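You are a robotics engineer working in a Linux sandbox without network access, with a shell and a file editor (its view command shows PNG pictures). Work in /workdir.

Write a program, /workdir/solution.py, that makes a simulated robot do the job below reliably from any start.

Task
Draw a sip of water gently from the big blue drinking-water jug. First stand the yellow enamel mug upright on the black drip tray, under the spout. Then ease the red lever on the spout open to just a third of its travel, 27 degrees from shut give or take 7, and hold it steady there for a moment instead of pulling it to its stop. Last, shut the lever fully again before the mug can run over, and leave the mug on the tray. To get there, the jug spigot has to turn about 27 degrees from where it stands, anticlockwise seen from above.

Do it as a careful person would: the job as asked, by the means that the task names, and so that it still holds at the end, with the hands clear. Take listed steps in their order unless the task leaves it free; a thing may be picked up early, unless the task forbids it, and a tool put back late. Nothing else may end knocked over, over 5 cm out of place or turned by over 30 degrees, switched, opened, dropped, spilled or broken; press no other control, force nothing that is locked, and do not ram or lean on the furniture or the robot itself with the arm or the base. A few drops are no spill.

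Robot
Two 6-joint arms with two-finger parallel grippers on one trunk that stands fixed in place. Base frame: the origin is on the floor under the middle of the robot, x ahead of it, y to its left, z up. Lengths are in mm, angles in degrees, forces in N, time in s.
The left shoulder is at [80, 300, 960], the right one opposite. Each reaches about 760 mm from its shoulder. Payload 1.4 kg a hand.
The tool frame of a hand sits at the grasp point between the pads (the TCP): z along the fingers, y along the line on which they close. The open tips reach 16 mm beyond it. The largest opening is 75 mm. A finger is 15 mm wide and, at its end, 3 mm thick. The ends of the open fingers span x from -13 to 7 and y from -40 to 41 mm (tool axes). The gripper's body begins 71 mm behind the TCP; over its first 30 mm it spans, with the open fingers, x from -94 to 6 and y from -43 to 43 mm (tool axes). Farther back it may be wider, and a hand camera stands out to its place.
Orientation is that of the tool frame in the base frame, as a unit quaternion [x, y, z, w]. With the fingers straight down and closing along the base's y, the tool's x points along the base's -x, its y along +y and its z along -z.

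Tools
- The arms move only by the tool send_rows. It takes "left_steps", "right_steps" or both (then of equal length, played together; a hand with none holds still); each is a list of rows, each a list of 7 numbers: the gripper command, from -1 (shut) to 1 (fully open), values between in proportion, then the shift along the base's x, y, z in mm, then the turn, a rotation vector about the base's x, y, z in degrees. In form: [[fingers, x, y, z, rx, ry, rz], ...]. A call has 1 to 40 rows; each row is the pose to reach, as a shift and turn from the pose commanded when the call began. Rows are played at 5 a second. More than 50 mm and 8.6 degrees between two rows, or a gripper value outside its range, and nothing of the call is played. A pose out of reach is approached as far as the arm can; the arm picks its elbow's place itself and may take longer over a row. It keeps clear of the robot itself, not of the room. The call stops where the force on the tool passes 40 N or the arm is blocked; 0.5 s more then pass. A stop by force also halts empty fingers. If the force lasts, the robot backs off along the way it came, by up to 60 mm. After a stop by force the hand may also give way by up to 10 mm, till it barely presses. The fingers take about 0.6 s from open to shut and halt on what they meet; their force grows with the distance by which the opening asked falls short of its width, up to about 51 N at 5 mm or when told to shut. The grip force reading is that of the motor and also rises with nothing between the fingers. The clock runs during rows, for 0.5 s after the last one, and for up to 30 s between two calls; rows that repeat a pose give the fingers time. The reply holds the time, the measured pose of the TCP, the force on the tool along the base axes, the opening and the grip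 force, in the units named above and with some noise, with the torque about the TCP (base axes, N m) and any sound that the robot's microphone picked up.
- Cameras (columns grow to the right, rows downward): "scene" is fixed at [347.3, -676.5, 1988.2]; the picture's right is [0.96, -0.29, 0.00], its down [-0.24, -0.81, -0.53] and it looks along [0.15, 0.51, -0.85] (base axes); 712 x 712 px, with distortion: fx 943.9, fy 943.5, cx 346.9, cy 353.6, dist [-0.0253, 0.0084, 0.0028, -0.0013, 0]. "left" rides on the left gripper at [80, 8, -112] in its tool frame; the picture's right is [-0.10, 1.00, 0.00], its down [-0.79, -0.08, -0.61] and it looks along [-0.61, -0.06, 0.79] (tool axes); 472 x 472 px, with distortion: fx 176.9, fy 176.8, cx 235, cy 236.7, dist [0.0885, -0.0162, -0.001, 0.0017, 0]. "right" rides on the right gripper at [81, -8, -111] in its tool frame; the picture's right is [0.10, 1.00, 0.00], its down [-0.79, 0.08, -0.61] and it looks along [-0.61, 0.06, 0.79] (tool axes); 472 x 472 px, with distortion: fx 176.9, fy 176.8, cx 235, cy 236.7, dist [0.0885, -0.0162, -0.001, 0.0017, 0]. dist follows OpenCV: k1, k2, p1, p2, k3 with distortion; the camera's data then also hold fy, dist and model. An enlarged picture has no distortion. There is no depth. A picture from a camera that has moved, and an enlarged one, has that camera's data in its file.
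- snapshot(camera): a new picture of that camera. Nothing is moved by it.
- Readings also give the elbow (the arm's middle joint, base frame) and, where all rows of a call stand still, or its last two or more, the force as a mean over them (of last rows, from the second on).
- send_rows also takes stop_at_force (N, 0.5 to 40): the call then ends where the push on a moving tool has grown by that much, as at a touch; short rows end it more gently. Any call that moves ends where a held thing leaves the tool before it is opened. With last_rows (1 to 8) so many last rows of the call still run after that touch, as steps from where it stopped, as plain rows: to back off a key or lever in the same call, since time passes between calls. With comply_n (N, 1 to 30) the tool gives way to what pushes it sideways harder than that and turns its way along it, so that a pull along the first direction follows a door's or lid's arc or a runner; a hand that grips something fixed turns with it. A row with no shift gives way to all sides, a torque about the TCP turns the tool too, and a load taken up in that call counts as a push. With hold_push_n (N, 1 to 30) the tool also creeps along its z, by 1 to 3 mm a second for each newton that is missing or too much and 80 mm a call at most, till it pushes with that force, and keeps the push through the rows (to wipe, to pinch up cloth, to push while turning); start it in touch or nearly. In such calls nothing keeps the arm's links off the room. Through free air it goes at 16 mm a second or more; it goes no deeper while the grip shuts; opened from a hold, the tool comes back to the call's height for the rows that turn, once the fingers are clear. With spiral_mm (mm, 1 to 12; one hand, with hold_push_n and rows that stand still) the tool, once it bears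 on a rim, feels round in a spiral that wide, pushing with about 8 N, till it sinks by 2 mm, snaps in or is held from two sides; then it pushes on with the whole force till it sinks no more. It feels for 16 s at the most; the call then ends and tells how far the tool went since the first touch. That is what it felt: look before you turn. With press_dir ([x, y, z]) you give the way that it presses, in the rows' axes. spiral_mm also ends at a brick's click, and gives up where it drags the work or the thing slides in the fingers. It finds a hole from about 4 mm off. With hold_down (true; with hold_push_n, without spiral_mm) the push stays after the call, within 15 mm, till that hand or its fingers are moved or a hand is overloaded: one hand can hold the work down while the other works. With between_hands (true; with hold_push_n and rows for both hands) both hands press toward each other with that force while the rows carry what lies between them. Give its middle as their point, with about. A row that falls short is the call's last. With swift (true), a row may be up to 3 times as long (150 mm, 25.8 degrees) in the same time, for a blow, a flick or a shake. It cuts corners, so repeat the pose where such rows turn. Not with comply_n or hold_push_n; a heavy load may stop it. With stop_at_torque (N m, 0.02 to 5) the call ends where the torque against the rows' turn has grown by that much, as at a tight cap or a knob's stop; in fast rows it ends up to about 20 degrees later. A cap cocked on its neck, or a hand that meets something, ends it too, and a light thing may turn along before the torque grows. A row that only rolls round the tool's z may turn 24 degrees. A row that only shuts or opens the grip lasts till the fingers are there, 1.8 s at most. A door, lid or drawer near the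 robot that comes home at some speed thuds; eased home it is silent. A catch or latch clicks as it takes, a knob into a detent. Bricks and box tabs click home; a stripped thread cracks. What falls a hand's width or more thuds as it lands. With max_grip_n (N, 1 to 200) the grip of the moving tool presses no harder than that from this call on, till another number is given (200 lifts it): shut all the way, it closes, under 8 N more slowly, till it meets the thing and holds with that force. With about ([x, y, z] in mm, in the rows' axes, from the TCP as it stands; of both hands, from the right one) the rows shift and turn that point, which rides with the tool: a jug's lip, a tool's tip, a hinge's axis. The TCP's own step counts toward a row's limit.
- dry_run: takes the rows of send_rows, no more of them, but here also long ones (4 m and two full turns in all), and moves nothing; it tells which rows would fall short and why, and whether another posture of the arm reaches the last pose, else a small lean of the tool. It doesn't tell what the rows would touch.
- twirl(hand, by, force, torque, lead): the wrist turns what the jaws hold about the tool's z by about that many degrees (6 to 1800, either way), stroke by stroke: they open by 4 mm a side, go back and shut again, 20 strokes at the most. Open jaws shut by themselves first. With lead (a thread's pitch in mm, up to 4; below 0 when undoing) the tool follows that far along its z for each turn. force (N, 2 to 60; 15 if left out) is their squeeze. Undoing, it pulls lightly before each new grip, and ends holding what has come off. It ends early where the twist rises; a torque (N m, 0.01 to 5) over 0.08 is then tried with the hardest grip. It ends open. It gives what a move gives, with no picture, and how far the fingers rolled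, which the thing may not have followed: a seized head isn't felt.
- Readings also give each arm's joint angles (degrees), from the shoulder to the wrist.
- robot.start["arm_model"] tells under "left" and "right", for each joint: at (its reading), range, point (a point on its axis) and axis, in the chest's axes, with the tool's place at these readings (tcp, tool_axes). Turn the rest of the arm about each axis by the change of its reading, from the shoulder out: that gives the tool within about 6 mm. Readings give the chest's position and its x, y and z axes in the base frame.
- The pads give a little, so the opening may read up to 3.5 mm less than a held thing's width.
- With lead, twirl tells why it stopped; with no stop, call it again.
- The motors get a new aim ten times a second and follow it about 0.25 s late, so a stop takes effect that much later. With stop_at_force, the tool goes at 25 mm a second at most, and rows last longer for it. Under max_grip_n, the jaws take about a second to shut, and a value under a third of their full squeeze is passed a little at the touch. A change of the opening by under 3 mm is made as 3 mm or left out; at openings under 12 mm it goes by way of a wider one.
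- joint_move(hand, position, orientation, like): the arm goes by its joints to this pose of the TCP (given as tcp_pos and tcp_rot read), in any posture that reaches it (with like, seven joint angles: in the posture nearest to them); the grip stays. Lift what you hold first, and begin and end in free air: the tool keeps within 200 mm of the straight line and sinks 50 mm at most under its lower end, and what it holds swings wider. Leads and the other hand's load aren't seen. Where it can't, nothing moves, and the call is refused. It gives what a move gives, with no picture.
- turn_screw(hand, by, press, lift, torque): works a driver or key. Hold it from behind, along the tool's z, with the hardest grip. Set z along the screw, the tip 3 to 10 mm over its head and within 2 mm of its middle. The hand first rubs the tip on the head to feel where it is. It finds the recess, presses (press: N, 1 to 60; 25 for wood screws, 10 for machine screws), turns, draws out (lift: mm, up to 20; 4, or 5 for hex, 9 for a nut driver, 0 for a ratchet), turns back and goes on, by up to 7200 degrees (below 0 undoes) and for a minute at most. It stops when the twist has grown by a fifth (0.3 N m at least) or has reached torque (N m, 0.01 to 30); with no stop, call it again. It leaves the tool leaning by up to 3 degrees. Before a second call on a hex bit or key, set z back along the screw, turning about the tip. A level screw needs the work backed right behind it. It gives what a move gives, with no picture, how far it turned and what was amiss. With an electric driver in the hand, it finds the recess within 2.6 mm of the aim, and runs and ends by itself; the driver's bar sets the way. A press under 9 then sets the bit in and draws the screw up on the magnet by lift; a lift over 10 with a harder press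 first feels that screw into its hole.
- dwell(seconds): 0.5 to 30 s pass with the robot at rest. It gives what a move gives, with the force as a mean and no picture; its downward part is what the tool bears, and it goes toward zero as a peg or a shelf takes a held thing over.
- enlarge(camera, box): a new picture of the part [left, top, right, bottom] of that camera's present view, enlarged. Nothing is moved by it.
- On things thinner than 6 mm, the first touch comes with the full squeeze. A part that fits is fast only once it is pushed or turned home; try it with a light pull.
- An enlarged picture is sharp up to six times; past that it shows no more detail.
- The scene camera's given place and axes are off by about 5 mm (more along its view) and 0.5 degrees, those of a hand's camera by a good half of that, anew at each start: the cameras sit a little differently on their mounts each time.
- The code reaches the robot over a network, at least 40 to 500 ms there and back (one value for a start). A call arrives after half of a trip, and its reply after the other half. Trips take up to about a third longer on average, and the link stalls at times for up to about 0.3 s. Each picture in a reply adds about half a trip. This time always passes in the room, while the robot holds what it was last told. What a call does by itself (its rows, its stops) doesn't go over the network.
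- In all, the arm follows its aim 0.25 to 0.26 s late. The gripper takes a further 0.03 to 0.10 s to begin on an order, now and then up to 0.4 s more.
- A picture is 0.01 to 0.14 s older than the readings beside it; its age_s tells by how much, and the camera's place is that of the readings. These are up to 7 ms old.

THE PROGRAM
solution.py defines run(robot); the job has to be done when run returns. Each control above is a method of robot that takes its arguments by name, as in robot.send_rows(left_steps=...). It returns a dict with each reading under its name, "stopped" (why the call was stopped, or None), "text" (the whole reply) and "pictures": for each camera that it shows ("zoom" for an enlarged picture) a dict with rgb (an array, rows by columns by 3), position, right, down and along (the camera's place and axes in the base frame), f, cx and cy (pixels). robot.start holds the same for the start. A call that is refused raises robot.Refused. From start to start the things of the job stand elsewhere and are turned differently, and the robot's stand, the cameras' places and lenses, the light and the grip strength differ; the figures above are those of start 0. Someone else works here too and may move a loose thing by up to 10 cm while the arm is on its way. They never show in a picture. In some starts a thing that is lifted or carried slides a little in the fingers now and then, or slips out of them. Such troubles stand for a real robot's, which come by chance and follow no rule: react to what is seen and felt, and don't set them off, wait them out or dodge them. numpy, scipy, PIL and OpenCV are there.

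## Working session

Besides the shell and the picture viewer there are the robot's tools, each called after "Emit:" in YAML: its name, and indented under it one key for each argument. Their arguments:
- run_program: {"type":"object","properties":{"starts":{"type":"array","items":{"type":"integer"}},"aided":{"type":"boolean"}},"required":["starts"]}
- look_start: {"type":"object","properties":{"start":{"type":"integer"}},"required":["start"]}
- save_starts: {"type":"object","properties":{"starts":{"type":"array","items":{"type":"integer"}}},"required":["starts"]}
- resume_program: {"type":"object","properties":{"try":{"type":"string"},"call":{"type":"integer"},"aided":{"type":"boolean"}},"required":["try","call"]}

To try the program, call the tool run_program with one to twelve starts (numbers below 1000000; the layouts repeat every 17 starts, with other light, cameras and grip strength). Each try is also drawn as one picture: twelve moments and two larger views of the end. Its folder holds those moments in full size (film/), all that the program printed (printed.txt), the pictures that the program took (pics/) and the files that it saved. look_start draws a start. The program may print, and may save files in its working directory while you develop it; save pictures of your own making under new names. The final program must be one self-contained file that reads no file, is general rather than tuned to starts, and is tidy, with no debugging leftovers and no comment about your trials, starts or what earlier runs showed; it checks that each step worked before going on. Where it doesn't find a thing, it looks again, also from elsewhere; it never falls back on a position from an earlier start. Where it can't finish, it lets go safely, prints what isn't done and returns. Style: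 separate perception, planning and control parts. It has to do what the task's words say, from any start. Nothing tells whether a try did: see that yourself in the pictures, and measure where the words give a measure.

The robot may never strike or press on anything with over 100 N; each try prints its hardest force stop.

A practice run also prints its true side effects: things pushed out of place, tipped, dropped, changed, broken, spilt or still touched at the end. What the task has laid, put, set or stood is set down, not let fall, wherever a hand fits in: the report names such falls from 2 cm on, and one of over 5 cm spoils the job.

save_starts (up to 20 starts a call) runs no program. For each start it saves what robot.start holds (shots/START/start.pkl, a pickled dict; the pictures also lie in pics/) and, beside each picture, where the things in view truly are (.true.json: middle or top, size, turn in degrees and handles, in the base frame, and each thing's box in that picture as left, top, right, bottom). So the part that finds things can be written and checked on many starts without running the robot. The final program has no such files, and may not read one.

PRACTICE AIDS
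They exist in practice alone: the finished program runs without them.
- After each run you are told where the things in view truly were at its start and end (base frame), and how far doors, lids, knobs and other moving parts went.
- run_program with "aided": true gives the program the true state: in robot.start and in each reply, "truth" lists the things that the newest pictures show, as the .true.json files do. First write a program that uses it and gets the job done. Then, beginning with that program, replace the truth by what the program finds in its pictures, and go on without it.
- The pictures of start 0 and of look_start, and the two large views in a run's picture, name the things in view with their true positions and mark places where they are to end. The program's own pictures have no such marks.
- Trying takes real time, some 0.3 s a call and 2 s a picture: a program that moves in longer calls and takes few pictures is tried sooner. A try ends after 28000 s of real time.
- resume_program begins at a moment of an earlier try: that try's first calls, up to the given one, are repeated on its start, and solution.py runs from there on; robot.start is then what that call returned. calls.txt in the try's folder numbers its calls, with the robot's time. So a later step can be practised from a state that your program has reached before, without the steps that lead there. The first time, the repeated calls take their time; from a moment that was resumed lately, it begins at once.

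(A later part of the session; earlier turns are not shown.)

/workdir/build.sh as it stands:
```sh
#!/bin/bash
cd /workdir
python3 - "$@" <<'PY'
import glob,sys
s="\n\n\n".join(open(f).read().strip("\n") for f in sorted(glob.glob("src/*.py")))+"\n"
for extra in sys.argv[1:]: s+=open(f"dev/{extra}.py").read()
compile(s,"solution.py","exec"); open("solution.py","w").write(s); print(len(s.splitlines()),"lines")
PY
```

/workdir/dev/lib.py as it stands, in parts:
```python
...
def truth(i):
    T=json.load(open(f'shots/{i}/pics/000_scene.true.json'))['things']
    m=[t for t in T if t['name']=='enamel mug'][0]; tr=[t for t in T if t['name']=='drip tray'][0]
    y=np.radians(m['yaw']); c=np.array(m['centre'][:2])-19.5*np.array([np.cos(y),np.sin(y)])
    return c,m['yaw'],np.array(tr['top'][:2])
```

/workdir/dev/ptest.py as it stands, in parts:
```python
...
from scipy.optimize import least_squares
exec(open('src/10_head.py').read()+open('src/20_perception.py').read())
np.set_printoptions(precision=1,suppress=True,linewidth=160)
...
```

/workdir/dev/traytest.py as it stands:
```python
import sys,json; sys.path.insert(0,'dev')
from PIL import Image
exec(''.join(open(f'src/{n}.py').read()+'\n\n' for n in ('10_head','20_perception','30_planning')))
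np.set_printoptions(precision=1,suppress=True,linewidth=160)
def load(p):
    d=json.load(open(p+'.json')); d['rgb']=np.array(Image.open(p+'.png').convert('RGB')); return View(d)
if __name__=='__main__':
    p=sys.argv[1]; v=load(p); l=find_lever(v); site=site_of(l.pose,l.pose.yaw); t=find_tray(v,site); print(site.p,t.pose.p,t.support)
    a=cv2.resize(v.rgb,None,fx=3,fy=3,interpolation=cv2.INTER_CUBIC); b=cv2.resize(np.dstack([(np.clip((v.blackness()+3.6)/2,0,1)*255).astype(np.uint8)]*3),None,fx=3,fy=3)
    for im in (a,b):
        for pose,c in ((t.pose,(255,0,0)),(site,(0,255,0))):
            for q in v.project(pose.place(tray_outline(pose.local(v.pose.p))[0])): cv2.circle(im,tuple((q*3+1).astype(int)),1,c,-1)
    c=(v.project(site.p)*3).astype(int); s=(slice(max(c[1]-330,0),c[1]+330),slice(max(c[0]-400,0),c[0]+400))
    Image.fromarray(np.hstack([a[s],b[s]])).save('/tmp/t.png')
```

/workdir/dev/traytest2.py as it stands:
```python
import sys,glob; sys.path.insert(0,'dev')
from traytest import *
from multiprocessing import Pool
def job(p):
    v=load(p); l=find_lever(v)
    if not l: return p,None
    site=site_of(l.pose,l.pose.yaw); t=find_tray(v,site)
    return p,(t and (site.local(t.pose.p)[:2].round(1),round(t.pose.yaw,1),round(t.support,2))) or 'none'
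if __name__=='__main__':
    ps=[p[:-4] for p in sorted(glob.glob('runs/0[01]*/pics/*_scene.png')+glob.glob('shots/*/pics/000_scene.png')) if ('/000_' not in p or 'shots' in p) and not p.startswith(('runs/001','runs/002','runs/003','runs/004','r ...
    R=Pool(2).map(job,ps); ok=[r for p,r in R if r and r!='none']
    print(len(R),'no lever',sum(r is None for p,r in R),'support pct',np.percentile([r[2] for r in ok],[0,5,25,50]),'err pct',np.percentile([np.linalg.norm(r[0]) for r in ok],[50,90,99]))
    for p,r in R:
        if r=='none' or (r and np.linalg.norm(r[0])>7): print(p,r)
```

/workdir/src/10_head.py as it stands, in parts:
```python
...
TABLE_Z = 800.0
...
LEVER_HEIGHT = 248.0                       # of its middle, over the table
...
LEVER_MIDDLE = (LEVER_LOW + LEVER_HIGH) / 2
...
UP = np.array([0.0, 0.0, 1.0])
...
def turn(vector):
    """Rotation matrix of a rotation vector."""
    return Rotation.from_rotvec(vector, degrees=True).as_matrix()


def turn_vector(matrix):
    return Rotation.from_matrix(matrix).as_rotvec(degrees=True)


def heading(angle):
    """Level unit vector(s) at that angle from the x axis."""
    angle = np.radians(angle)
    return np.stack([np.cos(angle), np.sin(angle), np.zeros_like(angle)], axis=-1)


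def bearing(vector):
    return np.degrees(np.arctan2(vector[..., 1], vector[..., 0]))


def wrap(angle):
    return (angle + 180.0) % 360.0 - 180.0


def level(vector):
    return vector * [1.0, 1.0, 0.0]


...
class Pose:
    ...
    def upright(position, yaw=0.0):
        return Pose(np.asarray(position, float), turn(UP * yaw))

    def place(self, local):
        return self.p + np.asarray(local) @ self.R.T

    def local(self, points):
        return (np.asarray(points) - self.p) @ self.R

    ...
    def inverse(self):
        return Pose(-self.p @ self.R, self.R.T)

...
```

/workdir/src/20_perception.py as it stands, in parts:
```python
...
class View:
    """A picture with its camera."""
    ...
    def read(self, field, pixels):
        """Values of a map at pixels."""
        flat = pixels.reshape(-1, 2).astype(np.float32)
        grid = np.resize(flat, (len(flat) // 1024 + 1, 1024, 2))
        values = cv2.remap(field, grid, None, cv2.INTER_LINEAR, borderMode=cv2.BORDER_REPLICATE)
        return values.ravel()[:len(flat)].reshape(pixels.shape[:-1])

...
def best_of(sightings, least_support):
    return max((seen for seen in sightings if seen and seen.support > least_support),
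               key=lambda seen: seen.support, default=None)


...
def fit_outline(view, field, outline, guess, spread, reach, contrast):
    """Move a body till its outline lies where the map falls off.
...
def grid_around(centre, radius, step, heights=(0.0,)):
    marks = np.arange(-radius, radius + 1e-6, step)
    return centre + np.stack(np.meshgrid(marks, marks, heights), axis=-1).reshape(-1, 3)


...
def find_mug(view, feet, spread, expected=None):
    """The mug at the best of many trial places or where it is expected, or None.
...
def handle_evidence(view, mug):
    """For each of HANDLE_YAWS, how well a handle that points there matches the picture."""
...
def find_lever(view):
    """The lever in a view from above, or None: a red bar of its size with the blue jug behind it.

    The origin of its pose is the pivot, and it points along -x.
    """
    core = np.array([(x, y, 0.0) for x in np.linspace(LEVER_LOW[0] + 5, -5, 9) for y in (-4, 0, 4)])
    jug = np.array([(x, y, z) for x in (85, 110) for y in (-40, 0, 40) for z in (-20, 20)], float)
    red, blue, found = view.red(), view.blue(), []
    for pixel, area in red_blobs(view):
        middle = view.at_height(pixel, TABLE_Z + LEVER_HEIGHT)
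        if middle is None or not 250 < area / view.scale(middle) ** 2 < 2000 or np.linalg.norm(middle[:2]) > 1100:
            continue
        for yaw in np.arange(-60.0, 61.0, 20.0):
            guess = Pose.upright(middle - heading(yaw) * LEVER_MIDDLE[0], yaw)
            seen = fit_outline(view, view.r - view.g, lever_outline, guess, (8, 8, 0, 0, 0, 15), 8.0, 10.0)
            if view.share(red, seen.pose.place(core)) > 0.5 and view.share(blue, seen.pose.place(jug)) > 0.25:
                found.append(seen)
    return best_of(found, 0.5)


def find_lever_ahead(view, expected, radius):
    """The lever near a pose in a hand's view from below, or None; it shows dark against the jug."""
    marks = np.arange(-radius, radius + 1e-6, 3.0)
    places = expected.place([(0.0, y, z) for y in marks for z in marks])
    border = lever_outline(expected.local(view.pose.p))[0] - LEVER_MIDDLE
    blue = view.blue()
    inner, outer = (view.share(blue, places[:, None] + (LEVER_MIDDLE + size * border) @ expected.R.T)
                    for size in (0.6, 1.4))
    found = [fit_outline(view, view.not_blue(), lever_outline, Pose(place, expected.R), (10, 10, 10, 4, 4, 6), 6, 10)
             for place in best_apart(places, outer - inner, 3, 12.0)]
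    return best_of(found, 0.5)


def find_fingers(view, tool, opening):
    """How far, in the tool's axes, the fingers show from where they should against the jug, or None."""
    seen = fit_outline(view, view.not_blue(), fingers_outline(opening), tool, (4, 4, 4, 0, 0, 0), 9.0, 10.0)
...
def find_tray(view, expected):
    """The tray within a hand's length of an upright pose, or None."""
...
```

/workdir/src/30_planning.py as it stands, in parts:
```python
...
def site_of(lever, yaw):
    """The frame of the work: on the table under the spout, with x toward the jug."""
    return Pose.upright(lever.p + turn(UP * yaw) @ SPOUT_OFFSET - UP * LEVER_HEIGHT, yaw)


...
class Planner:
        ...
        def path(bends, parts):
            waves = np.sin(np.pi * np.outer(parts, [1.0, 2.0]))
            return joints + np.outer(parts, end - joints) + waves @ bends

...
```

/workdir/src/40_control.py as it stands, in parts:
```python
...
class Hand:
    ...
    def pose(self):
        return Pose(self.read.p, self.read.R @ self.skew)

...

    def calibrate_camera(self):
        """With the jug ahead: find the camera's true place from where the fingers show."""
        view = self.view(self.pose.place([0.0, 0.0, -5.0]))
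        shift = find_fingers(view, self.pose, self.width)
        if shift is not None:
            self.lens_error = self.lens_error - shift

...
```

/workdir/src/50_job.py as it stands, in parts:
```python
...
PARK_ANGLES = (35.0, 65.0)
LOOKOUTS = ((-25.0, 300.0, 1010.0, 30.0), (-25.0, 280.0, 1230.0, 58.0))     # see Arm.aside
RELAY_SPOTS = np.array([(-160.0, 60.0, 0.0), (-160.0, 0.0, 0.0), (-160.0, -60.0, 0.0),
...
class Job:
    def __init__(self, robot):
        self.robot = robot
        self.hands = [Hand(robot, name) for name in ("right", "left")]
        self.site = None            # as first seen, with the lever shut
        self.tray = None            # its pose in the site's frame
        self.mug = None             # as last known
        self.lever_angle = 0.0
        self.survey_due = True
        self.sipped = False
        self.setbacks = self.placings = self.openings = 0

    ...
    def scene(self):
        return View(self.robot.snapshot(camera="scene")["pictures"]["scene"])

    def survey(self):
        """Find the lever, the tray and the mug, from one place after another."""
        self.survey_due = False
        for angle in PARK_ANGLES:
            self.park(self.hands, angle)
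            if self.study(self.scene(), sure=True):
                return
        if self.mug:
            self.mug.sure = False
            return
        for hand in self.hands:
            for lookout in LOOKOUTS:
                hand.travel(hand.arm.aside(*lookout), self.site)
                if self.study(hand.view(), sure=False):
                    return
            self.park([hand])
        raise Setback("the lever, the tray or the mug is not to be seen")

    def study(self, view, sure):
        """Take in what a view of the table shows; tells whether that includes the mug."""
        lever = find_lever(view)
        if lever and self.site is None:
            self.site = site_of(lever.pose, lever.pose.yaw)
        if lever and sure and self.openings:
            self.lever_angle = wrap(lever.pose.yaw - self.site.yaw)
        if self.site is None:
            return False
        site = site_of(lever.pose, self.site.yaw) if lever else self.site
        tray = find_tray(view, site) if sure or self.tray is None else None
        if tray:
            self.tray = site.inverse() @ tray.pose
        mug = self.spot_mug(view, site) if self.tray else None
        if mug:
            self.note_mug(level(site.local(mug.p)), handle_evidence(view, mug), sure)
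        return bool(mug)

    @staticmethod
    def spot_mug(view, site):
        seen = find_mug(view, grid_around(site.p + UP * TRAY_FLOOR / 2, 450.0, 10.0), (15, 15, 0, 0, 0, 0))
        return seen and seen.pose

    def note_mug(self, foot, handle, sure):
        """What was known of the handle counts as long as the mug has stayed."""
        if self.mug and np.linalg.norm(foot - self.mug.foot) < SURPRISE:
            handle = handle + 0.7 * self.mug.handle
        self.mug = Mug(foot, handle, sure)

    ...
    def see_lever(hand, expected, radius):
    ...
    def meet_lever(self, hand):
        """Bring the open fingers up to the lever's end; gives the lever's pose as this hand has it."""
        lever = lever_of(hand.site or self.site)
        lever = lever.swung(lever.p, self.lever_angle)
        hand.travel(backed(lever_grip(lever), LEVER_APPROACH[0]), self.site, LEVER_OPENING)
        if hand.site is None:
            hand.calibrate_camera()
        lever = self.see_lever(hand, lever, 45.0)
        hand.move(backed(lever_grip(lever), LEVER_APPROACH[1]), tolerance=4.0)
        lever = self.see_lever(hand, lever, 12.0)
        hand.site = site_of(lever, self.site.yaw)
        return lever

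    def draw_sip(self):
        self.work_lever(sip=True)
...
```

Emit:
run_program:
  starts: [46,47,51,55,10,15]
  aided: true

```text
start 46: the program ran to its end; ended at 35 s after 19 calls; force stops 0; side effects: none; picture: runs/019_start46/film.png
truly, at the start (base frame, mm): enamel mug middle [439.0, 167.0, 840.0], turned 126.0 degrees; drip tray top [625.0, -10.0, 804.0], turned -90.0 degrees; jug spigot middle [612.0, -10.0, 1048.0], turned to 0.0 degrees (shut 0.0, open 80.0); burger bun middle [479.0, 355.0, 835.0]; bread board middle [530.0, 410.0, 807.0], turned -90.0 degrees; burger bun middle [480.0, 470.0, 835.0]; corn cob middle [600.0, 355.0, 838.0], turned -90.0 degrees; corn cob middle [600.0, 470.0, 838.0], turned -90.0 degrees; drip tray middle [625.0, -10.0, 806.0], turned -90.0 degrees; egg middle [800.0, 450.0, 821.0], turned -90.0 degrees
truly, at the end (base frame, mm): enamel mug middle [439.0, 167.0, 840.0], turned 126.0 degrees; drip tray top [625.0, -10.0, 804.0], turned -90.0 degrees; jug spigot middle [612.0, -10.0, 1048.0], turned to 0.0 degrees (shut 0.0, open 80.0); burger bun middle [480.0, 470.0, 835.0]; burger bun middle [479.0, 355.0, 835.0]; bread board middle [530.0, 410.0, 807.0], turned -90.0 degrees; corn cob middle [600.0, 470.0, 838.0], turned -90.0 degrees; corn cob middle [600.0, 355.0, 838.0], turned -90.0 degrees; cream jug middle [530.0, 766.0, 870.0], turned -90.0 degrees
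truly, parts that move: jug spigot turns from 0 (shut) to 80 (open) degrees: 0 at the start, 0 to 0 on the way, 0 at the end

start 47: the program ran to its end; ended at 33 s after 18 calls; force stops 0; side effects: none; picture: runs/019_start47/film.png
truly, at the start (base frame, mm): enamel mug middle [608.0, 151.0, 840.0], turned 1.0 degrees; drip tray top [675.0, -60.0, 804.0], turned -90.0 degrees; jug spigot middle [662.0, -60.0, 1048.0], turned to 0.0 degrees (shut 0.0, open 80.0); burger bun middle [529.0, 305.0, 835.0]; burger bun middle [530.0, 420.0, 835.0]; bread board middle [580.0, 360.0, 807.0], turned -90.0 degrees; corn cob middle [650.0, 305.0, 838.0], turned -90.0 degrees; corn cob middle [650.0, 420.0, 838.0], turned -90.0 degrees; drip tray middle [675.0, -60.0, 806.0], turned -90.0 degrees
truly, at the end (base frame, mm): enamel mug middle [608.0, 151.0, 840.0], turned 1.0 degrees; drip tray top [675.0, -60.0, 804.0], turned -90.0 degrees; jug spigot middle [662.0, -60.0, 1048.0], turned to 0.0 degrees (shut 0.0, open 80.0); burger bun middle [530.0, 420.0, 835.0]; burger bun middle [529.0, 305.0, 835.0]; bread board middle [580.0, 360.0, 807.0], turned -90.0 degrees; corn cob middle [650.0, 420.0, 838.0], turned -90.0 degrees; cream jug middle [580.0, 716.0, 870.0], turned -90.0 degrees; corn cob middle [650.0, 305.0, 838.0], turned -90.0 degrees
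truly, parts that move: jug spigot turns from 0 (shut) to 80 (open) degrees: 0 at the start, 0 to 0 on the way, 0 at the end

start 51: the program ran to its end; ended at 37 s after 19 calls; force stops 0; side effects: none; picture: runs/019_start51/film.png
truly, at the start (base frame, mm): enamel mug middle [586.0, 124.0, 840.0], turned -74.0 degrees; drip tray top [725.0, -60.0, 804.0], turned -90.0 degrees; jug spigot middle [712.0, -60.0, 1048.0], turned to 0.0 degrees (shut 0.0, open 80.0); burger bun middle [579.0, 305.0, 835.0]; burger bun middle [580.0, 420.0, 835.0]; bread board middle [630.0, 360.0, 807.0], turned -90.0 degrees; corn cob middle [700.0, 305.0, 838.0], turned -90.0 degrees; corn cob middle [700.0, 420.0, 838.0], turned -90.0 degrees; drip tray middle [725.0, -60.0, 806.0], turned -90.0 degrees
truly, at the end (base frame, mm): enamel mug middle [586.0, 124.0, 840.0], turned -74.0 degrees; drip tray top [725.0, -60.0, 804.0], turned -90.0 degrees; jug spigot middle [712.0, -60.0, 1048.0], turned to 0.0 degrees (shut 0.0, open 80.0); burger bun middle [580.0, 420.0, 835.0]; burger bun middle [579.0, 305.0, 835.0]; bread board middle [630.0, 360.0, 807.0], turned -90.0 degrees; corn cob middle [700.0, 420.0, 838.0], turned -90.0 degrees; cream jug middle [630.0, 716.0, 870.0], turned -90.0 degrees; corn cob middle [700.0, 305.0, 838.0], turned -90.0 degrees
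truly, parts that move: jug spigot turns from 0 (shut) to 80 (open) degrees: 0 at the start, 0 to 0 on the way, 0 at the end

start 55: the program ran to its end; ended at 32 s after 18 calls; force stops 0; side effects: none; picture: runs/019_start55/film.png
truly, at the start (base frame, mm): enamel mug middle [267.0, 80.0, 840.0], turned 156.0 degrees; drip tray top [475.0, -10.0, 804.0], turned -90.0 degrees; jug spigot middle [462.0, -10.0, 1048.0], turned to 0.0 degrees (shut 0.0, open 80.0); corn cob middle [450.0, 355.0, 838.0], turned -90.0 degrees; burger bun middle [329.0, 355.0, 835.0]; bread board middle [380.0, 410.0, 807.0], turned -90.0 degrees; corn cob middle [450.0, 470.0, 838.0], turned -90.0 degrees; burger bun middle [330.0, 470.0, 835.0]; egg middle [670.0, 370.0, 821.0], turned -90.0 degrees; egg middle [650.0, 450.0, 821.0], turned -90.0 degrees; drip tray middle [475.0, -10.0, 806.0], turned -90.0 degrees; enamel bowl middle [800.0, 370.0, 828.0], turned 121.0 degrees
truly, at the end (base frame, mm): enamel mug middle [267.0, 80.0, 840.0], turned 156.0 degrees; drip tray top [475.0, -10.0, 804.0], turned -90.0 degrees; jug spigot middle [462.0, -10.0, 1048.0], turned to 0.0 degrees (shut 0.0, open 80.0); burger bun middle [330.0, 470.0, 835.0]; corn cob middle [450.0, 470.0, 838.0], turned -90.0 degrees; burger bun middle [329.0, 355.0, 835.0]; bread board middle [380.0, 410.0, 807.0], turned -90.0 degrees; corn cob middle [450.0, 355.0, 838.0], turned -90.0 degrees; cream jug middle [380.0, 766.0, 870.0], turned -90.0 degrees; egg middle [650.0, 450.0, 821.0], turned -90.0 degrees; egg middle [670.0, 370.0, 821.0], turned -90.0 degrees; churn crank middle [670.0, 720.0, 1010.0], turned to 0.0 degrees (shut 0.0, open 360.0); churn lid middle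 [666.0, 770.0, 974.0], turned to -0.0 degrees (shut 0.0, open 100.0)
truly, parts that move: jug spigot turns from 0 (shut) to 80 (open) degrees: 0 at the start, 0 to 0 on the way, 0 at the end; churn crank turns from 0 (shut) to 360 (open) degrees: 0 at the start, 0 to 0 on the way, 0 at the end; churn lid turns from 0 (shut) to 100 (open) degrees: -0 at the start, -0 to -0 on the way, -0 at the end; water jug flip cap turns from 0 (shut) to 120 (open) degrees: -0 at the start, -0 to -0 on the way, -0 at the end

start 10: the program ran to its end; ended at 33 s after 19 calls; force stops 0; side effects: none; picture: runs/019_start10/film.png
truly, at the start (base frame, mm): enamel mug middle [518.0, 95.0, 840.0], turned 153.0 degrees; drip tray top [725.0, -10.0, 804.0], turned -90.0 degrees; jug spigot middle [712.0, -10.0, 1048.0], turned to 0.0 degrees (shut 0.0, open 80.0); burger bun middle [579.0, 355.0, 835.0]; burger bun middle [580.0, 470.0, 835.0]; bread board middle [630.0, 410.0, 807.0], turned -90.0 degrees; corn cob middle [700.0, 355.0, 838.0], turned -90.0 degrees; corn cob middle [700.0, 470.0, 838.0], turned -90.0 degrees; drip tray middle [725.0, -10.0, 806.0], turned -90.0 degrees
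truly, at the end (base frame, mm): enamel mug middle [518.0, 95.0, 840.0], turned 153.0 degrees; drip tray top [725.0, -10.0, 804.0], turned -90.0 degrees; jug spigot middle [712.0, -10.0, 1048.0], turned to 0.0 degrees (shut 0.0, open 80.0); burger bun middle [580.0, 470.0, 835.0]; burger bun middle [579.0, 355.0, 835.0]; bread board middle [630.0, 410.0, 807.0], turned -90.0 degrees; corn cob middle [700.0, 470.0, 838.0], turned -90.0 degrees; corn cob middle [700.0, 355.0, 838.0], turned -90.0 degrees; cream jug middle [630.0, 766.0, 870.0], turned -90.0 degrees
truly, parts that move: jug spigot turns from 0 (shut) to 80 (open) degrees: 0 at the start, 0 to 0 on the way, 0 at the end

start 15: the program ran to its end; ended at 36 s after 21 calls; force stops 0; side effects: none; picture: runs/019_start15/film.png
truly, at the start (base frame, mm): enamel mug middle [477.0, 173.0, 840.0], turned 80.0 degrees; drip tray top [575.0, -10.0, 804.0], turned -90.0 degrees; jug spigot middle [562.0, -10.0, 1048.0], turned to 0.0 degrees (shut 0.0, open 80.0); burger bun middle [429.0, 355.0, 835.0]; bread board middle [480.0, 410.0, 807.0], turned -90.0 degrees; corn cob middle [550.0, 355.0, 838.0], turned -90.0 degrees; burger bun middle [430.0, 470.0, 835.0]; corn cob middle [550.0, 470.0, 838.0], turned -90.0 degrees; drip tray middle [575.0, -10.0, 806.0], turned -90.0 degrees; egg middle [770.0, 370.0, 821.0], turned -90.0 degrees; egg middle [750.0, 450.0, 821.0], turned -90.0 degrees
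truly, at the end (base frame, mm): enamel mug middle [477.0, 173.0, 840.0], turned 80.0 degrees; drip tray top [575.0, -10.0, 804.0], turned -90.0 degrees; jug spigot middle [562.0, -10.0, 1048.0], turned to 0.0 degrees (shut 0.0, open 80.0); burger bun middle [430.0, 470.0, 835.0]; burger bun middle [429.0, 355.0, 835.0]; bread board middle [480.0, 410.0, 807.0], turned -90.0 degrees; corn cob middle [550.0, 470.0, 838.0], turned -90.0 degrees; corn cob middle [550.0, 355.0, 838.0], turned -90.0 degrees; cream jug middle [480.0, 766.0, 870.0], turned -90.0 degrees
truly, parts that move: jug spigot turns from 0 (shut) to 80 (open) degrees: 0 at the start, 0 to 0 on the way, 0 at the end
```

```bash
cd /workdir; cat > dev/looktest.py <<'E'
import sys,glob,pickle; sys.path.insert(0,'dev')
from traytest import *
from lib import truth
ims=[]
for d in sorted(glob.glob('runs/019_*')):
    n=int(d.split('start')[1]); m,y,t=truth(n); true=np.array([t[0]+10,t[1],1048.]); out,_=pickle.load(open(d+'/look.pkl','rb'))
    for name,lk,wide,zoom in out:
        w=View(wide); l=find_lever(w); s=f'{n} {name:5s} {lk[2]:.0f} '
        if zoom and l:
            z=View(zoom); f=fit_outline(z,z.r-z.g,lever_outline,l.pose,(80,80,80,3,3,6),8.,10.)
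            ray=f.pose.p-z.pose.p; R=np.linalg.norm(ray); drop=1048-z.pose.p[2]
            want=level(ray)/np.linalg.norm(level(ray))*np.sqrt(max(R*R-drop*drop,1))+UP*drop
            mend=Rotation.align_vectors([want],[ray])[0].as_matrix()
            s+=f'raw {l.pose.p-true} range err {R-np.linalg.norm(true-z.pose.p):.0f} sup {f.support:.2f} mended {z.pose.p+want-true} pitch {np.linalg.norm(turn_vector(mend)):.1f} '
            w.pose=Pose(w.pose.p,mend@w.pose.R); l=find_lever(w); ims.append(z.rgb)
        site=site_of(l.pose,l.pose.yaw) if l else Pose.upright([*t,800.])
        g=find_mug(w,grid_around(site.p+UP*2,450.,10.),(15,15,0,0,0,0)); tr=find_tray(w,site)
        print(s,'yaw %.0f'%site.yaw,'mug',g and (g.pose.p-site.p)[:2]-(m-t),'tray',tr and site.local(tr.pose.p)[:2])
E
python3 dev/looktest.py
```

```text
10 right 1230 raw [37.9 32.4  0. ] range err 22 sup 1.00 mended [15.4 20.2  0. ] pitch 0.9  yaw 6 mug [ -9.9 -40.7] tray [  1.1 -24.9]
10 right 1010  yaw 0 mug [-15.6  15.2] tray [10.1 40.1]
10 left  1230 raw [ 86.3 -63.3   0. ] range err 8 sup 1.00 mended [  1.2 -15.7   0. ] pitch 2.5  yaw -4 mug None tray [-1.2 -7.5]
10 left  1010  yaw 0 mug [ 17.5 -18.6] tray [110.1 -43.1]
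15 right 1230 raw [-0.1 -4.4  0. ] range err 10 sup 1.00 mended [11.1  3.1  0. ] pitch 0.7  yaw -3 mug [ 3.9 40.2] tray None
15 right 1010 raw [-40.2 -51.9   0. ] range err -1 sup 1.00 mended [ 13.3 -23.4   0. ] pitch 0.5  yaw -1 mug None tray [ 1.3 11.7]
15 left  1230 raw [ 26.2 -27.2   0. ] range err 11 sup 1.00 mended [ 7.6 -9.   0. ] pitch 1.2  yaw -3 mug None tray [56.9  6.5]
15 left  1010 raw [ 229.  -206.2    0. ] range err 235 sup 0.51 mended [ 175.8 -157.8    0. ] pitch 0.1  yaw -2 mug [-267.8  239.6] tray None
46 right 1230 raw [50.  37.1  0. ] range err 11 sup 1.00 mended [ 7.  11.2  0. ] pitch 2.0  yaw -10 mug [-6.4  3.2] tray [-2.8  0.3]
46 right 1010  yaw 0 mug None tray [23.6 18.3]
46 left  1230 raw [ 75.6 -60.8   0. ] range err 7 sup 1.00 mended [  1.6 -12.3   0. ] pitch 3.1  yaw -2 mug None tray [-2.6 -1.1]
46 left  1010  yaw 0 mug [  8.9 -14.4] tray [ 35.4 -38.3]
47 right 1230 raw [39.4 10.3  0. ] range err 20 sup 1.00 mended [22.   0.4  0. ] pitch 1.0  yaw 4 mug [-15.7 -39.3] tray [  2.8 -25.8]
47 right 1010  yaw 0 mug None tray [13.  19.7]
47 left  1230 raw [-28.5  11.5   0. ] range err 9 sup 1.00 mended [ 5.8 -8.2  0. ] pitch 1.2  yaw -7 mug None tray [2.3 1.5]
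47 left  1010  yaw 0 mug [-6. -3.] tray [-9.3  0.3]
51 right 1230 raw [160.7  47.9   0. ] range err 3 sup 1.00 mended [ 6.6 -7.9  0. ] pitch 4.1  yaw -5 mug [24.2 53.8] tray [-10.   17.8]
51 right 1010  yaw 0 mug None tray [82.8 16.2]
51 left  1230 raw [ 95.4 -85.6   0. ] range err 11 sup 1.00 mended [  0.8 -20.8   0. ] pitch 2.8  yaw -15 mug None tray [ 8.6 27.7]
51 left  1010  yaw 0 mug [ 31.8 -32.3] tray [ 36.5 -63.8]
55 right 1230 raw [22.6 17.1  0. ] range err 12 sup 1.00 mended [10.7  7.5  0. ] pitch 1.1  yaw -4 mug None tray None
55 right 1010  yaw 0 mug [11.4 14.2] tray [13.3  5. ]
55 left  1230 raw [-11.    6.6   0. ] range err 15 sup 1.00 mended [  9.9 -13.5   0. ] pitch 1.9  yaw -2 mug None tray None
55 left  1010  yaw 0 mug [-4.8 -1.7] tray [-5.6  0.7]
```

```bash
cd /workdir; python3 - <<'E'
import glob,re,numpy as np
sp=[];first=[]
for f in sorted(glob.glob('runs/01[0-7]*/log.txt')+glob.glob('runs/009*/log.txt')):
    y=[float(m) for m in re.findall(r'find_lever \[.*?\] rv\[.*?(-?[\d.]+) ?\]',open(f).read())]
    if y: sp.append(round(np.abs(np.subtract(y,y[0])).max(),1)); first.append(y[0])
print(sorted(sp)[-8:],np.percentile(first,[0,50,100]))
def sub(f,a,b):
    s=open(f).read(); assert s.count(a)==1,(f,a,s.count(a)); open(f,'w').write(s.replace(a,b))
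V,C,J='src/20_perception.py','src/40_control.py','src/50_job.py'
sub(V,'''    The origin of its pose is the pivot, and it points along -x.
    """
''','''    The origin of its pose is the pivot, and it points along -x.
    """
    if view.pose.p[2] < TABLE_Z + LEVER_HEIGHT + 100.0:
        return None
''')
sub(V,'''                found.append(seen)
    return best_of(found, 0.5)

''','''                found.append(seen)
    seen = best_of(found, 0.5)
    return seen and seen.pose


def range_lever(view, guess):
    """The lever in an enlarged view from afar, or None; its distance is taken from its size."""
    seen = fit_outline(view, view.r - view.g, lever_outline, guess, (80, 80, 80, 3, 3, 15), 8.0, 10.0)
    return seen.pose if seen.support > 0.8 else None


def pitch_to_height(eye, point, z):
    """The pitch about an eye that takes a point to a height, as a motion of the room."""
    ray = point - eye
    rise = np.arcsin(np.clip(np.array([z - eye[2], ray[2]]) / np.linalg.norm(ray), -1.0, 1.0))
    spin = turn(np.degrees(rise[0] - rise[1]) * heading(bearing(ray) - 90.0))
    return Pose(eye - spin @ eye, spin)

''')
sub(C,'''    def calibrate_camera(self):
''','''    def view_from_afar(self):
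        """A wide view and the lever in it, or None; the lever's known height mends the view's pitch."""
        view = self.view()
        guess = find_lever(view)
        lever = guess and range_lever(self.view(guess.place(LEVER_MIDDLE)), guess)
        if lever:
            mend = pitch_to_height(view.pose.p, lever.p, TABLE_Z + LEVER_HEIGHT)
            view.pose, lever = mend @ view.pose, mend @ lever
        return view, lever

    def calibrate_camera(self):
''')
sub(J,"LOOKOUTS = ((-25.0, 300.0, 1010.0, 30.0), (-25.0, 280.0, 1230.0, 58.0))","LOOKOUTS = ((-25.0, 280.0, 1230.0, 58.0), (-25.0, 300.0, 1010.0, 30.0))")
sub(J,'''        self.site = None            # as first seen, with the lever shut
''','''        self.site = None            # as first seen, with the lever shut
        self.site_sure = False      # seen by the scene camera
''')
sub(J,'''            if self.study(self.scene(), sure=True):
''','''            view = self.scene()
            if self.study(view, find_lever(view), from_scene=True):
''')
sub(J,"if self.study(hand.view(), sure=False):","if self.study(*hand.view_from_afar(), from_scene=False):")
s=open(J).read(); a=s.index("    def study(self"); b=s.index("    @staticmethod\n    def spot_mug")
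open(J,'w').write(s[:a]+'''    def study(self, view, lever, from_scene):
        """Take in what a view of the table shows; tells whether that includes the mug."""
        sure = from_scene and lever is not None
        if lever and (self.site is None or sure and not self.site_sure):
            self.site, self.site_sure = site_of(lever, lever.yaw), sure
        if self.site is None:
            return False
        if sure:
            self.lever_angle = wrap(lever.yaw - self.site.yaw)
        site = site_of(lever, self.site.yaw) if lever else self.site
        tray = find_tray(view, site) if sure or self.tray is None and (lever or from_scene) else None
        if tray:
            self.tray = site.inverse() @ tray.pose
        mug = self.spot_mug(view, site) if self.tray else None
        if mug:
            self.note_mug(level(site.local(mug.p)), handle_evidence(view, mug), sure)
        return bool(mug)

'''+s[b:])
sub(J,'''        lever = self.see_lever(hand, lever, 12.0)
        hand.site = site_of(lever, self.site.yaw)
''','''        lever = self.see_lever(hand, lever, 12.0)
        if not self.site_sure and not self.openings:
            self.site = site_of(Pose(level(lever.p) + UP * (TABLE_Z + LEVER_HEIGHT), lever.R), lever.yaw)
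        hand.site = site_of(lever, self.site.yaw)
''')
E
cat > /tmp/lk.py <<'E'
import sys,glob,pickle; sys.path.insert(0,'dev')
from traytest import *
from lib import truth
for d in sorted(glob.glob('runs/019_*')):
    n=int(d.split('start')[1]); m,y,t=truth(n); true=np.array([t[0]+10,t[1],1048.]); out,_=pickle.load(open(d+'/look.pkl','rb'))
    for name,lk,wide,zoom in out:
        w=View(wide); l=find_lever(w)
        if l:
            l=range_lever(View(zoom),l); mend=pitch_to_height(w.pose.p,l.p,1048.); l=mend@l; print(n,name,l.p-true,round(l.yaw,1))
E
python3 /tmp/lk.py; sed -i 's/l=find_lever(v)$/l=find_lever(v); l=l and Sighting(l,1)/; s/l=find_lever(v); site/l=Sighting(find_lever(v),1); site/' dev/traytest.py dev/traytest2.py dev/colours.py
```

```text
[np.float64(0.3), np.float64(0.3), np.float64(0.3), np.float64(0.3), np.float64(0.4), np.float64(0.4), np.float64(0.6), np.float64(4.2)] [-2.  -0.5  0.7]
10 right [17.  20.9 -0. ] 2.2
10 left [ -0.3 -15.    0. ] -0.4
15 right [11.7  3.5  0. ] -2.9
15 left [ 8.6 -9.6  0. ] -0.0
46 right [ 6.4 10.8  0. ] 0.2
46 left [ -1.9 -10.3   0. ] -0.3
47 right [23.   0.7  0. ] 1.1
47 left [ 10.2 -11.    0. ] -0.2
51 right [ 5.8 -8.2  0. ] -4.2
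51 left [ -0.5 -20.1  -0. ] -3.3
55 right [10.2  7.1  0. ] -2.4
55 left [ 10.6 -14.1   0. ] 0.8
```

```bash
cd /workdir; for f in runs/01[0-7]*/log.txt runs/009*/log.txt; do python3 - $f <<'E'
import sys,re,numpy as np
s=open(sys.argv[1]).read(); y=[float(m) for m in re.findall(r'find_lever \[.*?\] rv\[.*?(-?[\d.]+) ?\]',s)]
if y and np.abs(np.subtract(y,y[0])).max()>1: print(sys.argv[1]); print('\n'.join(l[:120] for l in re.findall(r'.*\n *find_lever \[.*',s) for l in l.split('\n')))
E
done
```

```text
runs/011_start21/log.txt
  5 snapshot  _run_code>survey>scene                     | MUG [284.8  72.1 840. ] y156 t0 z800.0 | T[475. -10.] | LEV 0
       find_lever [ 482.8  -16.5 1048. ] rv[ 0.   0.  -1.2] s1.00 
 21 snapshot  _run_code>survey>scene                     | MUG [284.8  72.1 840. ] y156 t0 z800.0 | T[475. -10.] | LEV 0
       find_lever [ 482.9  -16.4 1048. ] rv[ 0.  0. -1.] s1.00 
 52 snapshot  _run_code>survey>scene                     | MUG [375.5 -17.  844. ] y134 t20 z782.0 | T[475. -10.] | LEV 
       find_lever [ 482.9  -16.5 1048. ] rv[ 0.   0.  -1.2] s1.00 
 55 snapshot  _run_code>survey>scene                     | MUG [375.5 -17.  844. ] y134 t20 z782.0 | T[475. -10.] | LEV 
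       find_lever [ 482.8  -16.4 1048. ] rv[ 0.   0.  -0.8] s1.00 
 64 snapshot  _run_code>survey>scene                     | MUG [375.5 -17.  844. ] y134 t20 z782.0 | T[475. -10.] | LEV 
       find_lever [ 482.8  -16.4 1048. ] rv[ 0.  0. -1.] s1.00 
 67 snapshot  _run_code>survey>scene                     | MUG [375.5 -17.  844. ] y134 t20 z782.0 | T[475. -10.] | LEV 
       find_lever [ 482.9  -16.4 1048. ] rv[ 0.   0.  -0.9] s1.00 
 71 snapshot  _run_code>survey>view                      | MUG [375.5 -17.  844. ] y134 t20 z782.0 | T[475. -10.] | LEV 
       find_lever [ 479.6  -15.9 1048. ] rv[ 0.   0.  -1.4] s0.99 
 76 snapshot  _run_code>survey>view                      | MUG [375.5 -17.  844. ] y134 t20 z782.0 | T[475. -10.] | LEV 
       find_lever [ 470.8    0.5 1048. ] rv[ 0.   0.  -2.3] s0.91 
 78 snapshot  _run_code>survey>scene                     | MUG [375.5 -17.  844. ] y134 t20 z782.0 | T[475. -10.] | LEV 
       find_lever [ 482.9  -16.4 1048. ] rv[ 0.   0.  -0.9] s1.00 
 81 snapshot  _run_code>survey>scene                     | MUG [375.5 -17.  844. ] y134 t20 z782.0 | T[475. -10.] | LEV 
       find_lever [ 482.9  -16.4 1048. ] rv[ 0.  0. -1.] s1.00 
 85 snapshot  _run_code>survey>view                      | MUG [375.5 -17.  844. ] y134 t20 z782.0 | T[475. -10.] | LEV 
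       find_lever [ 478.4  -14.8 1048. ] rv[ 0.   0.  -1.9] s1.00 
 90 snapshot  _run_code>survey>view                      | MUG [375.5 -17.  844. ] y134 t20 z782.0 | T[475. -10.] | LEV 
       find_lever [ 469.1   -0.8 1048. ] rv[ 0.   0.  -5.3] s0.95 
 92 snapshot  _run_code>survey>scene                     | MUG [375.5 -17.  844. ] y134 t20 z782.0 | T[475. -10.] | LEV 
       find_lever [ 482.8  -16.5 1048. ] rv[ 0.   0.  -1.1] s1.00 
 95 snapshot  _run_code>survey>scene                     | MUG [375.5 -17.  844. ] y134 t20 z782.0 | T[475. -10.] | LEV 
       find_lever [ 482.9  -16.5 1048. ] rv[ 0.  0. -1.] s1.00 
 99 snapshot  _run_code>survey>view                      | MUG [375.5 -17.  844. ] y134 t20 z782.0 | T[475. -10.] | LEV 
       find_lever [ 478.4  -14.8 1048. ] rv[ 0.   0.  -0.4] s1.00 
105 snapshot  _run_code>survey>view                      | MUG [375.5 -17.  844. ] y134 t20 z782.0 | T[475. -10.] | LEV 
       find_lever [ 469.4    0.2 1048. ] rv[ 0.   0.  -3.8] s0.93 
107 snapshot  _run_code>survey>scene                     | MUG [375.5 -17.  844. ] y134 t20 z782.0 | T[475. -10.] | LEV 
       find_lever [ 482.8  -16.4 1048. ] rv[ 0.  0. -1.] s1.00 
110 snapshot  _run_code>survey>scene                     | MUG [375.5 -17.  844. ] y134 t20 z782.0 | T[475. -10.] | LEV 
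       find_lever [ 482.9  -16.4 1048. ] rv[ 0.  0. -1.] s1.00 
114 snapshot  _run_code>survey>view                      | MUG [375.5 -17.  844. ] y134 t20 z782.0 | T[475. -10.] | LEV 
       find_lever [ 478.2  -14.2 1048. ] rv[ 0.   0.  -0.2] s1.00 
119 snapshot  _run_code>survey>view                      | MUG [375.5 -17.  844. ] y134 t20 z782.0 | T[475. -10.] | LEV 
       find_lever [ 469.9   -1.3 1048. ] rv[ 0.   0.  -2.1] s0.92 
121 snapshot  _run_code>survey>scene                     | MUG [375.5 -17.  844. ] y134 t20 z782.0 | T[475. -10.] | LEV 
       find_lever [ 482.8  -16.4 1048. ] rv[ 0.  0. -1.] s1.00 
124 snapshot  _run_code>survey>scene                     | MUG [375.5 -17.  844. ] y134 t20 z782.0 | T[475. -10.] | LEV 
       find_lever [ 482.8  -16.5 1048. ] rv[ 0.   0.  -1.1] s1.00 
128 snapshot  _run_code>survey>view                      | MUG [375.5 -17.  844. ] y134 t20 z782.0 | T[475. -10.] | LEV 
       find_lever [ 479.3  -14.1 1048. ] rv[ 0.   0.  -1.4] s1.00 
133 snapshot  _run_code>survey>view                      | MUG [375.5 -17.  844. ] y134 t20 z782.0 | T[475. -10.] | LEV 
       find_lever [ 469.8   -1.1 1048. ] rv[ 0.   0.  -5.4] s0.94 
135 snapshot  _run_code>survey>scene                     | MUG [375.5 -17.  844. ] y134 t20 z782.0 | T[475. -10.] | LEV 
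       find_lever [ 482.8  -16.4 1048. ] rv[ 0.  0. -1.] s1.00 
138 snapshot  _run_code>survey>scene                     | MUG [375.5 -17.  844. ] y134 t20 z782.0 | T[475. -10.] | LEV 
       find_lever [ 482.9  -16.3 1048. ] rv[ 0.   0.  -0.8] s1.00 
142 snapshot  _run_code>survey>view                      | MUG [375.5 -17.  844. ] y134 t20 z782.0 | T[475. -10.] | LEV 
       find_lever [ 479.6  -16.7 1048. ] rv[ 0.   0.  -1.4] s1.00 
147 snapshot  _run_code>survey>view                      | MUG [375.5 -17.  844. ] y134 t20 z782.0 | T[475. -10.] | LEV 
       find_lever [ 470.2   -1.  1048. ] rv[ 0.   0.  -5.4] s0.91 
149 snapshot  _run_code>survey>scene                     | MUG [375.5 -17.  844. ] y134 t20 z782.0 | T[475. -10.] | LEV 
       find_lever [ 482.8  -16.4 1048. ] rv[ 0.  0. -1.] s1.00 
152 snapshot  _run_code>survey>scene                     | MUG [375.5 -17.  844. ] y134 t20 z782.0 | T[475. -10.] | LEV 
       find_lever [ 482.8  -16.4 1048. ] rv[ 0.  0. -1.] s1.00 
156 snapshot  _run_code>survey>view                      | MUG [375.5 -17.  844. ] y134 t20 z782.0 | T[475. -10.] | LEV 
       find_lever [ 479.2  -16.2 1048. ] rv[ 0.   0.  -0.7] s1.00 
161 snapshot  _run_code>survey>view                      | MUG [375.5 -17.  844. ] y134 t20 z782.0 | T[475. -10.] | LEV 
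       find_lever [ 468.2   -1.4 1048. ] rv[ 0.   0.  -5.1] s0.91 
163 snapshot  _run_code>survey>scene                     | MUG [375.5 -17.  844. ] y134 t20 z782.0 | T[475. -10.] | LEV 
       find_lever [ 482.8  -16.4 1048. ] rv[ 0.   0.  -1.1] s1.00 
166 snapshot  _run_code>survey>scene                     | MUG [375.5 -17.  844. ] y134 t20 z782.0 | T[475. -10.] | LEV 
       find_lever [ 482.8  -16.4 1048. ] rv[ 0.  0. -1.] s1.00 
170 snapshot  _run_code>survey>view                      | MUG [375.5 -17.  844. ] y134 t20 z782.0 | T[475. -10.] | LEV 
       find_lever [ 479.1  -14.2 1048. ] rv[ 0.   0.  -0.5] s1.00 
175 snapshot  _run_code>survey>view                      | MUG [375.5 -17.  844. ] y134 t20 z782.0 | T[475. -10.] | LEV 
       find_lever [ 469.9   -0.6 1048. ] rv[ 0.   0.  -4.3] s0.94 
```

```bash
cd /workdir; python3 dev/sum.py 018_start55 | cut -c1-260 | head -70
```

```text
== runs/018_start55 Done: a sip is in the mug and the lever is shut.
     5 snapshot  _run_code>survey>_scene                    find_lever None
     8 snapshot  _run_code>survey>_scene                    find_lever None
    10 snapshot  _run_code>survey>view                      find_lever None
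    12 snapshot  _run_code>survey>view                      find_tray None
    15 snapshot  _run_code>survey>view                      find_lever None
   foot[-221.7 49.3 0. ] h156.0(0.7) sureFalse true ([-190.0, 82.0], 156, 0)
    right (cost=(8.517858748346052), side=-1, tilt=68.0, pick_azimuth=(75.0), place_azimuth=(40.0)) [0. 0. 0.]
   foot[-192. 75.3 0. ] h152.0(1.3) sureTrue true ([-190.0, 82.0], 156, 0)
    right (cost=(6.238382711039054), side=-1, tilt=68.0, pick_azimuth=(70.0), place_azimuth=(40.0)) [0. 0. 0.]
   foot[-195.3 75.6 0. ] h152.0(2.7) sureTrue true ([-190.0, 82.0], 156, 0)
   holds (w,lean,true) [(4.9, 1, 1), (4.8, 2, 1), (4.8, 1, 2), (4.8, 2, 2), (4.8, 2, 2), (4.7, 2, 2), (4.7, 2, 2), (4.7, 2, 2)] z [8, 19, 26, 22, 25, 28, 35, 30, 26, 30, 21, 16]
   foot[9.7 2.5 0. ] h124.0(8.0) sureTrue true ([6.0, 0.0], 125, 0)
   foot[9.3 2. 0. ] h124.0(11.9) sureTrue true ([6.0, 0.0], 125, 0)
   foot[9.6 2.4 0. ] h124.0(14.6) sureTrue true ([6.0, 0.0], 125, 0)
   foot[9.2 2.1 0. ] h124.0(16.6) sureTrue true ([6.0, 0.0], 125, 0)
   foot[9.1 2.1 0. ] h124.0(17.9) sureTrue true ([6.0, 0.0], 125, 0)
   foot[9.1 2. 0. ] h124.0(18.8) sureTrue true ([6.0, 0.0], 125, 0)
   foot[9.1 2. 0. ] h124.0(19.5) sureTrue true ([6.0, 0.0], 125, 0)
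   foot[9.6 2.3 0. ] h124.0(19.9) sureTrue true ([6.0, 0.0], 125, 0)
   foot[9.6 2.2 0. ] h124.0(20.3) sureTrue true ([6.0, 0.0], 125, 0)
   foot[9.2 2. 0. ] h124.0(20.5) sureTrue true ([6.0, 0.0], 125, 0)
   foot[9.1 2. 0. ] h124.0(20.6) sureTrue true ([6.0, 0.0], 125, 0)
   foot[9.6 2.3 0. ] h124.0(20.7) sureTrue true ([6.0, 0.0], 125, 0)
   foot[9.6 2.2 0. ] h124.0(20.8) sureTrue true ([6.0, 0.0], 125, 0)
   lever (az,true,F) -1.4/-0.0/2 19.1/19.9/5 27.4/28.2/6 None/28.2/None -3.3/-0.0/8 5.1/6.0/3 8.0/8.8/4 8.2/8.9/3 -6.5/-0.0/11 -1.3/-0.0/6 -7.1/-0.0/11 -1.4/-0.0/1 -6.3/-0.0/10 -1.3/-0.0/3 -6.9/-0.0/11 -0.8/0.5/3 -7.0/-0.0/11 -1.3/-0.0/4 -6.4/-0.0/11 -1.1/0.0/
```

```bash
cd /workdir; ./build.sh logwrap t_blind t_reshut
```

```text
1320 lines
```

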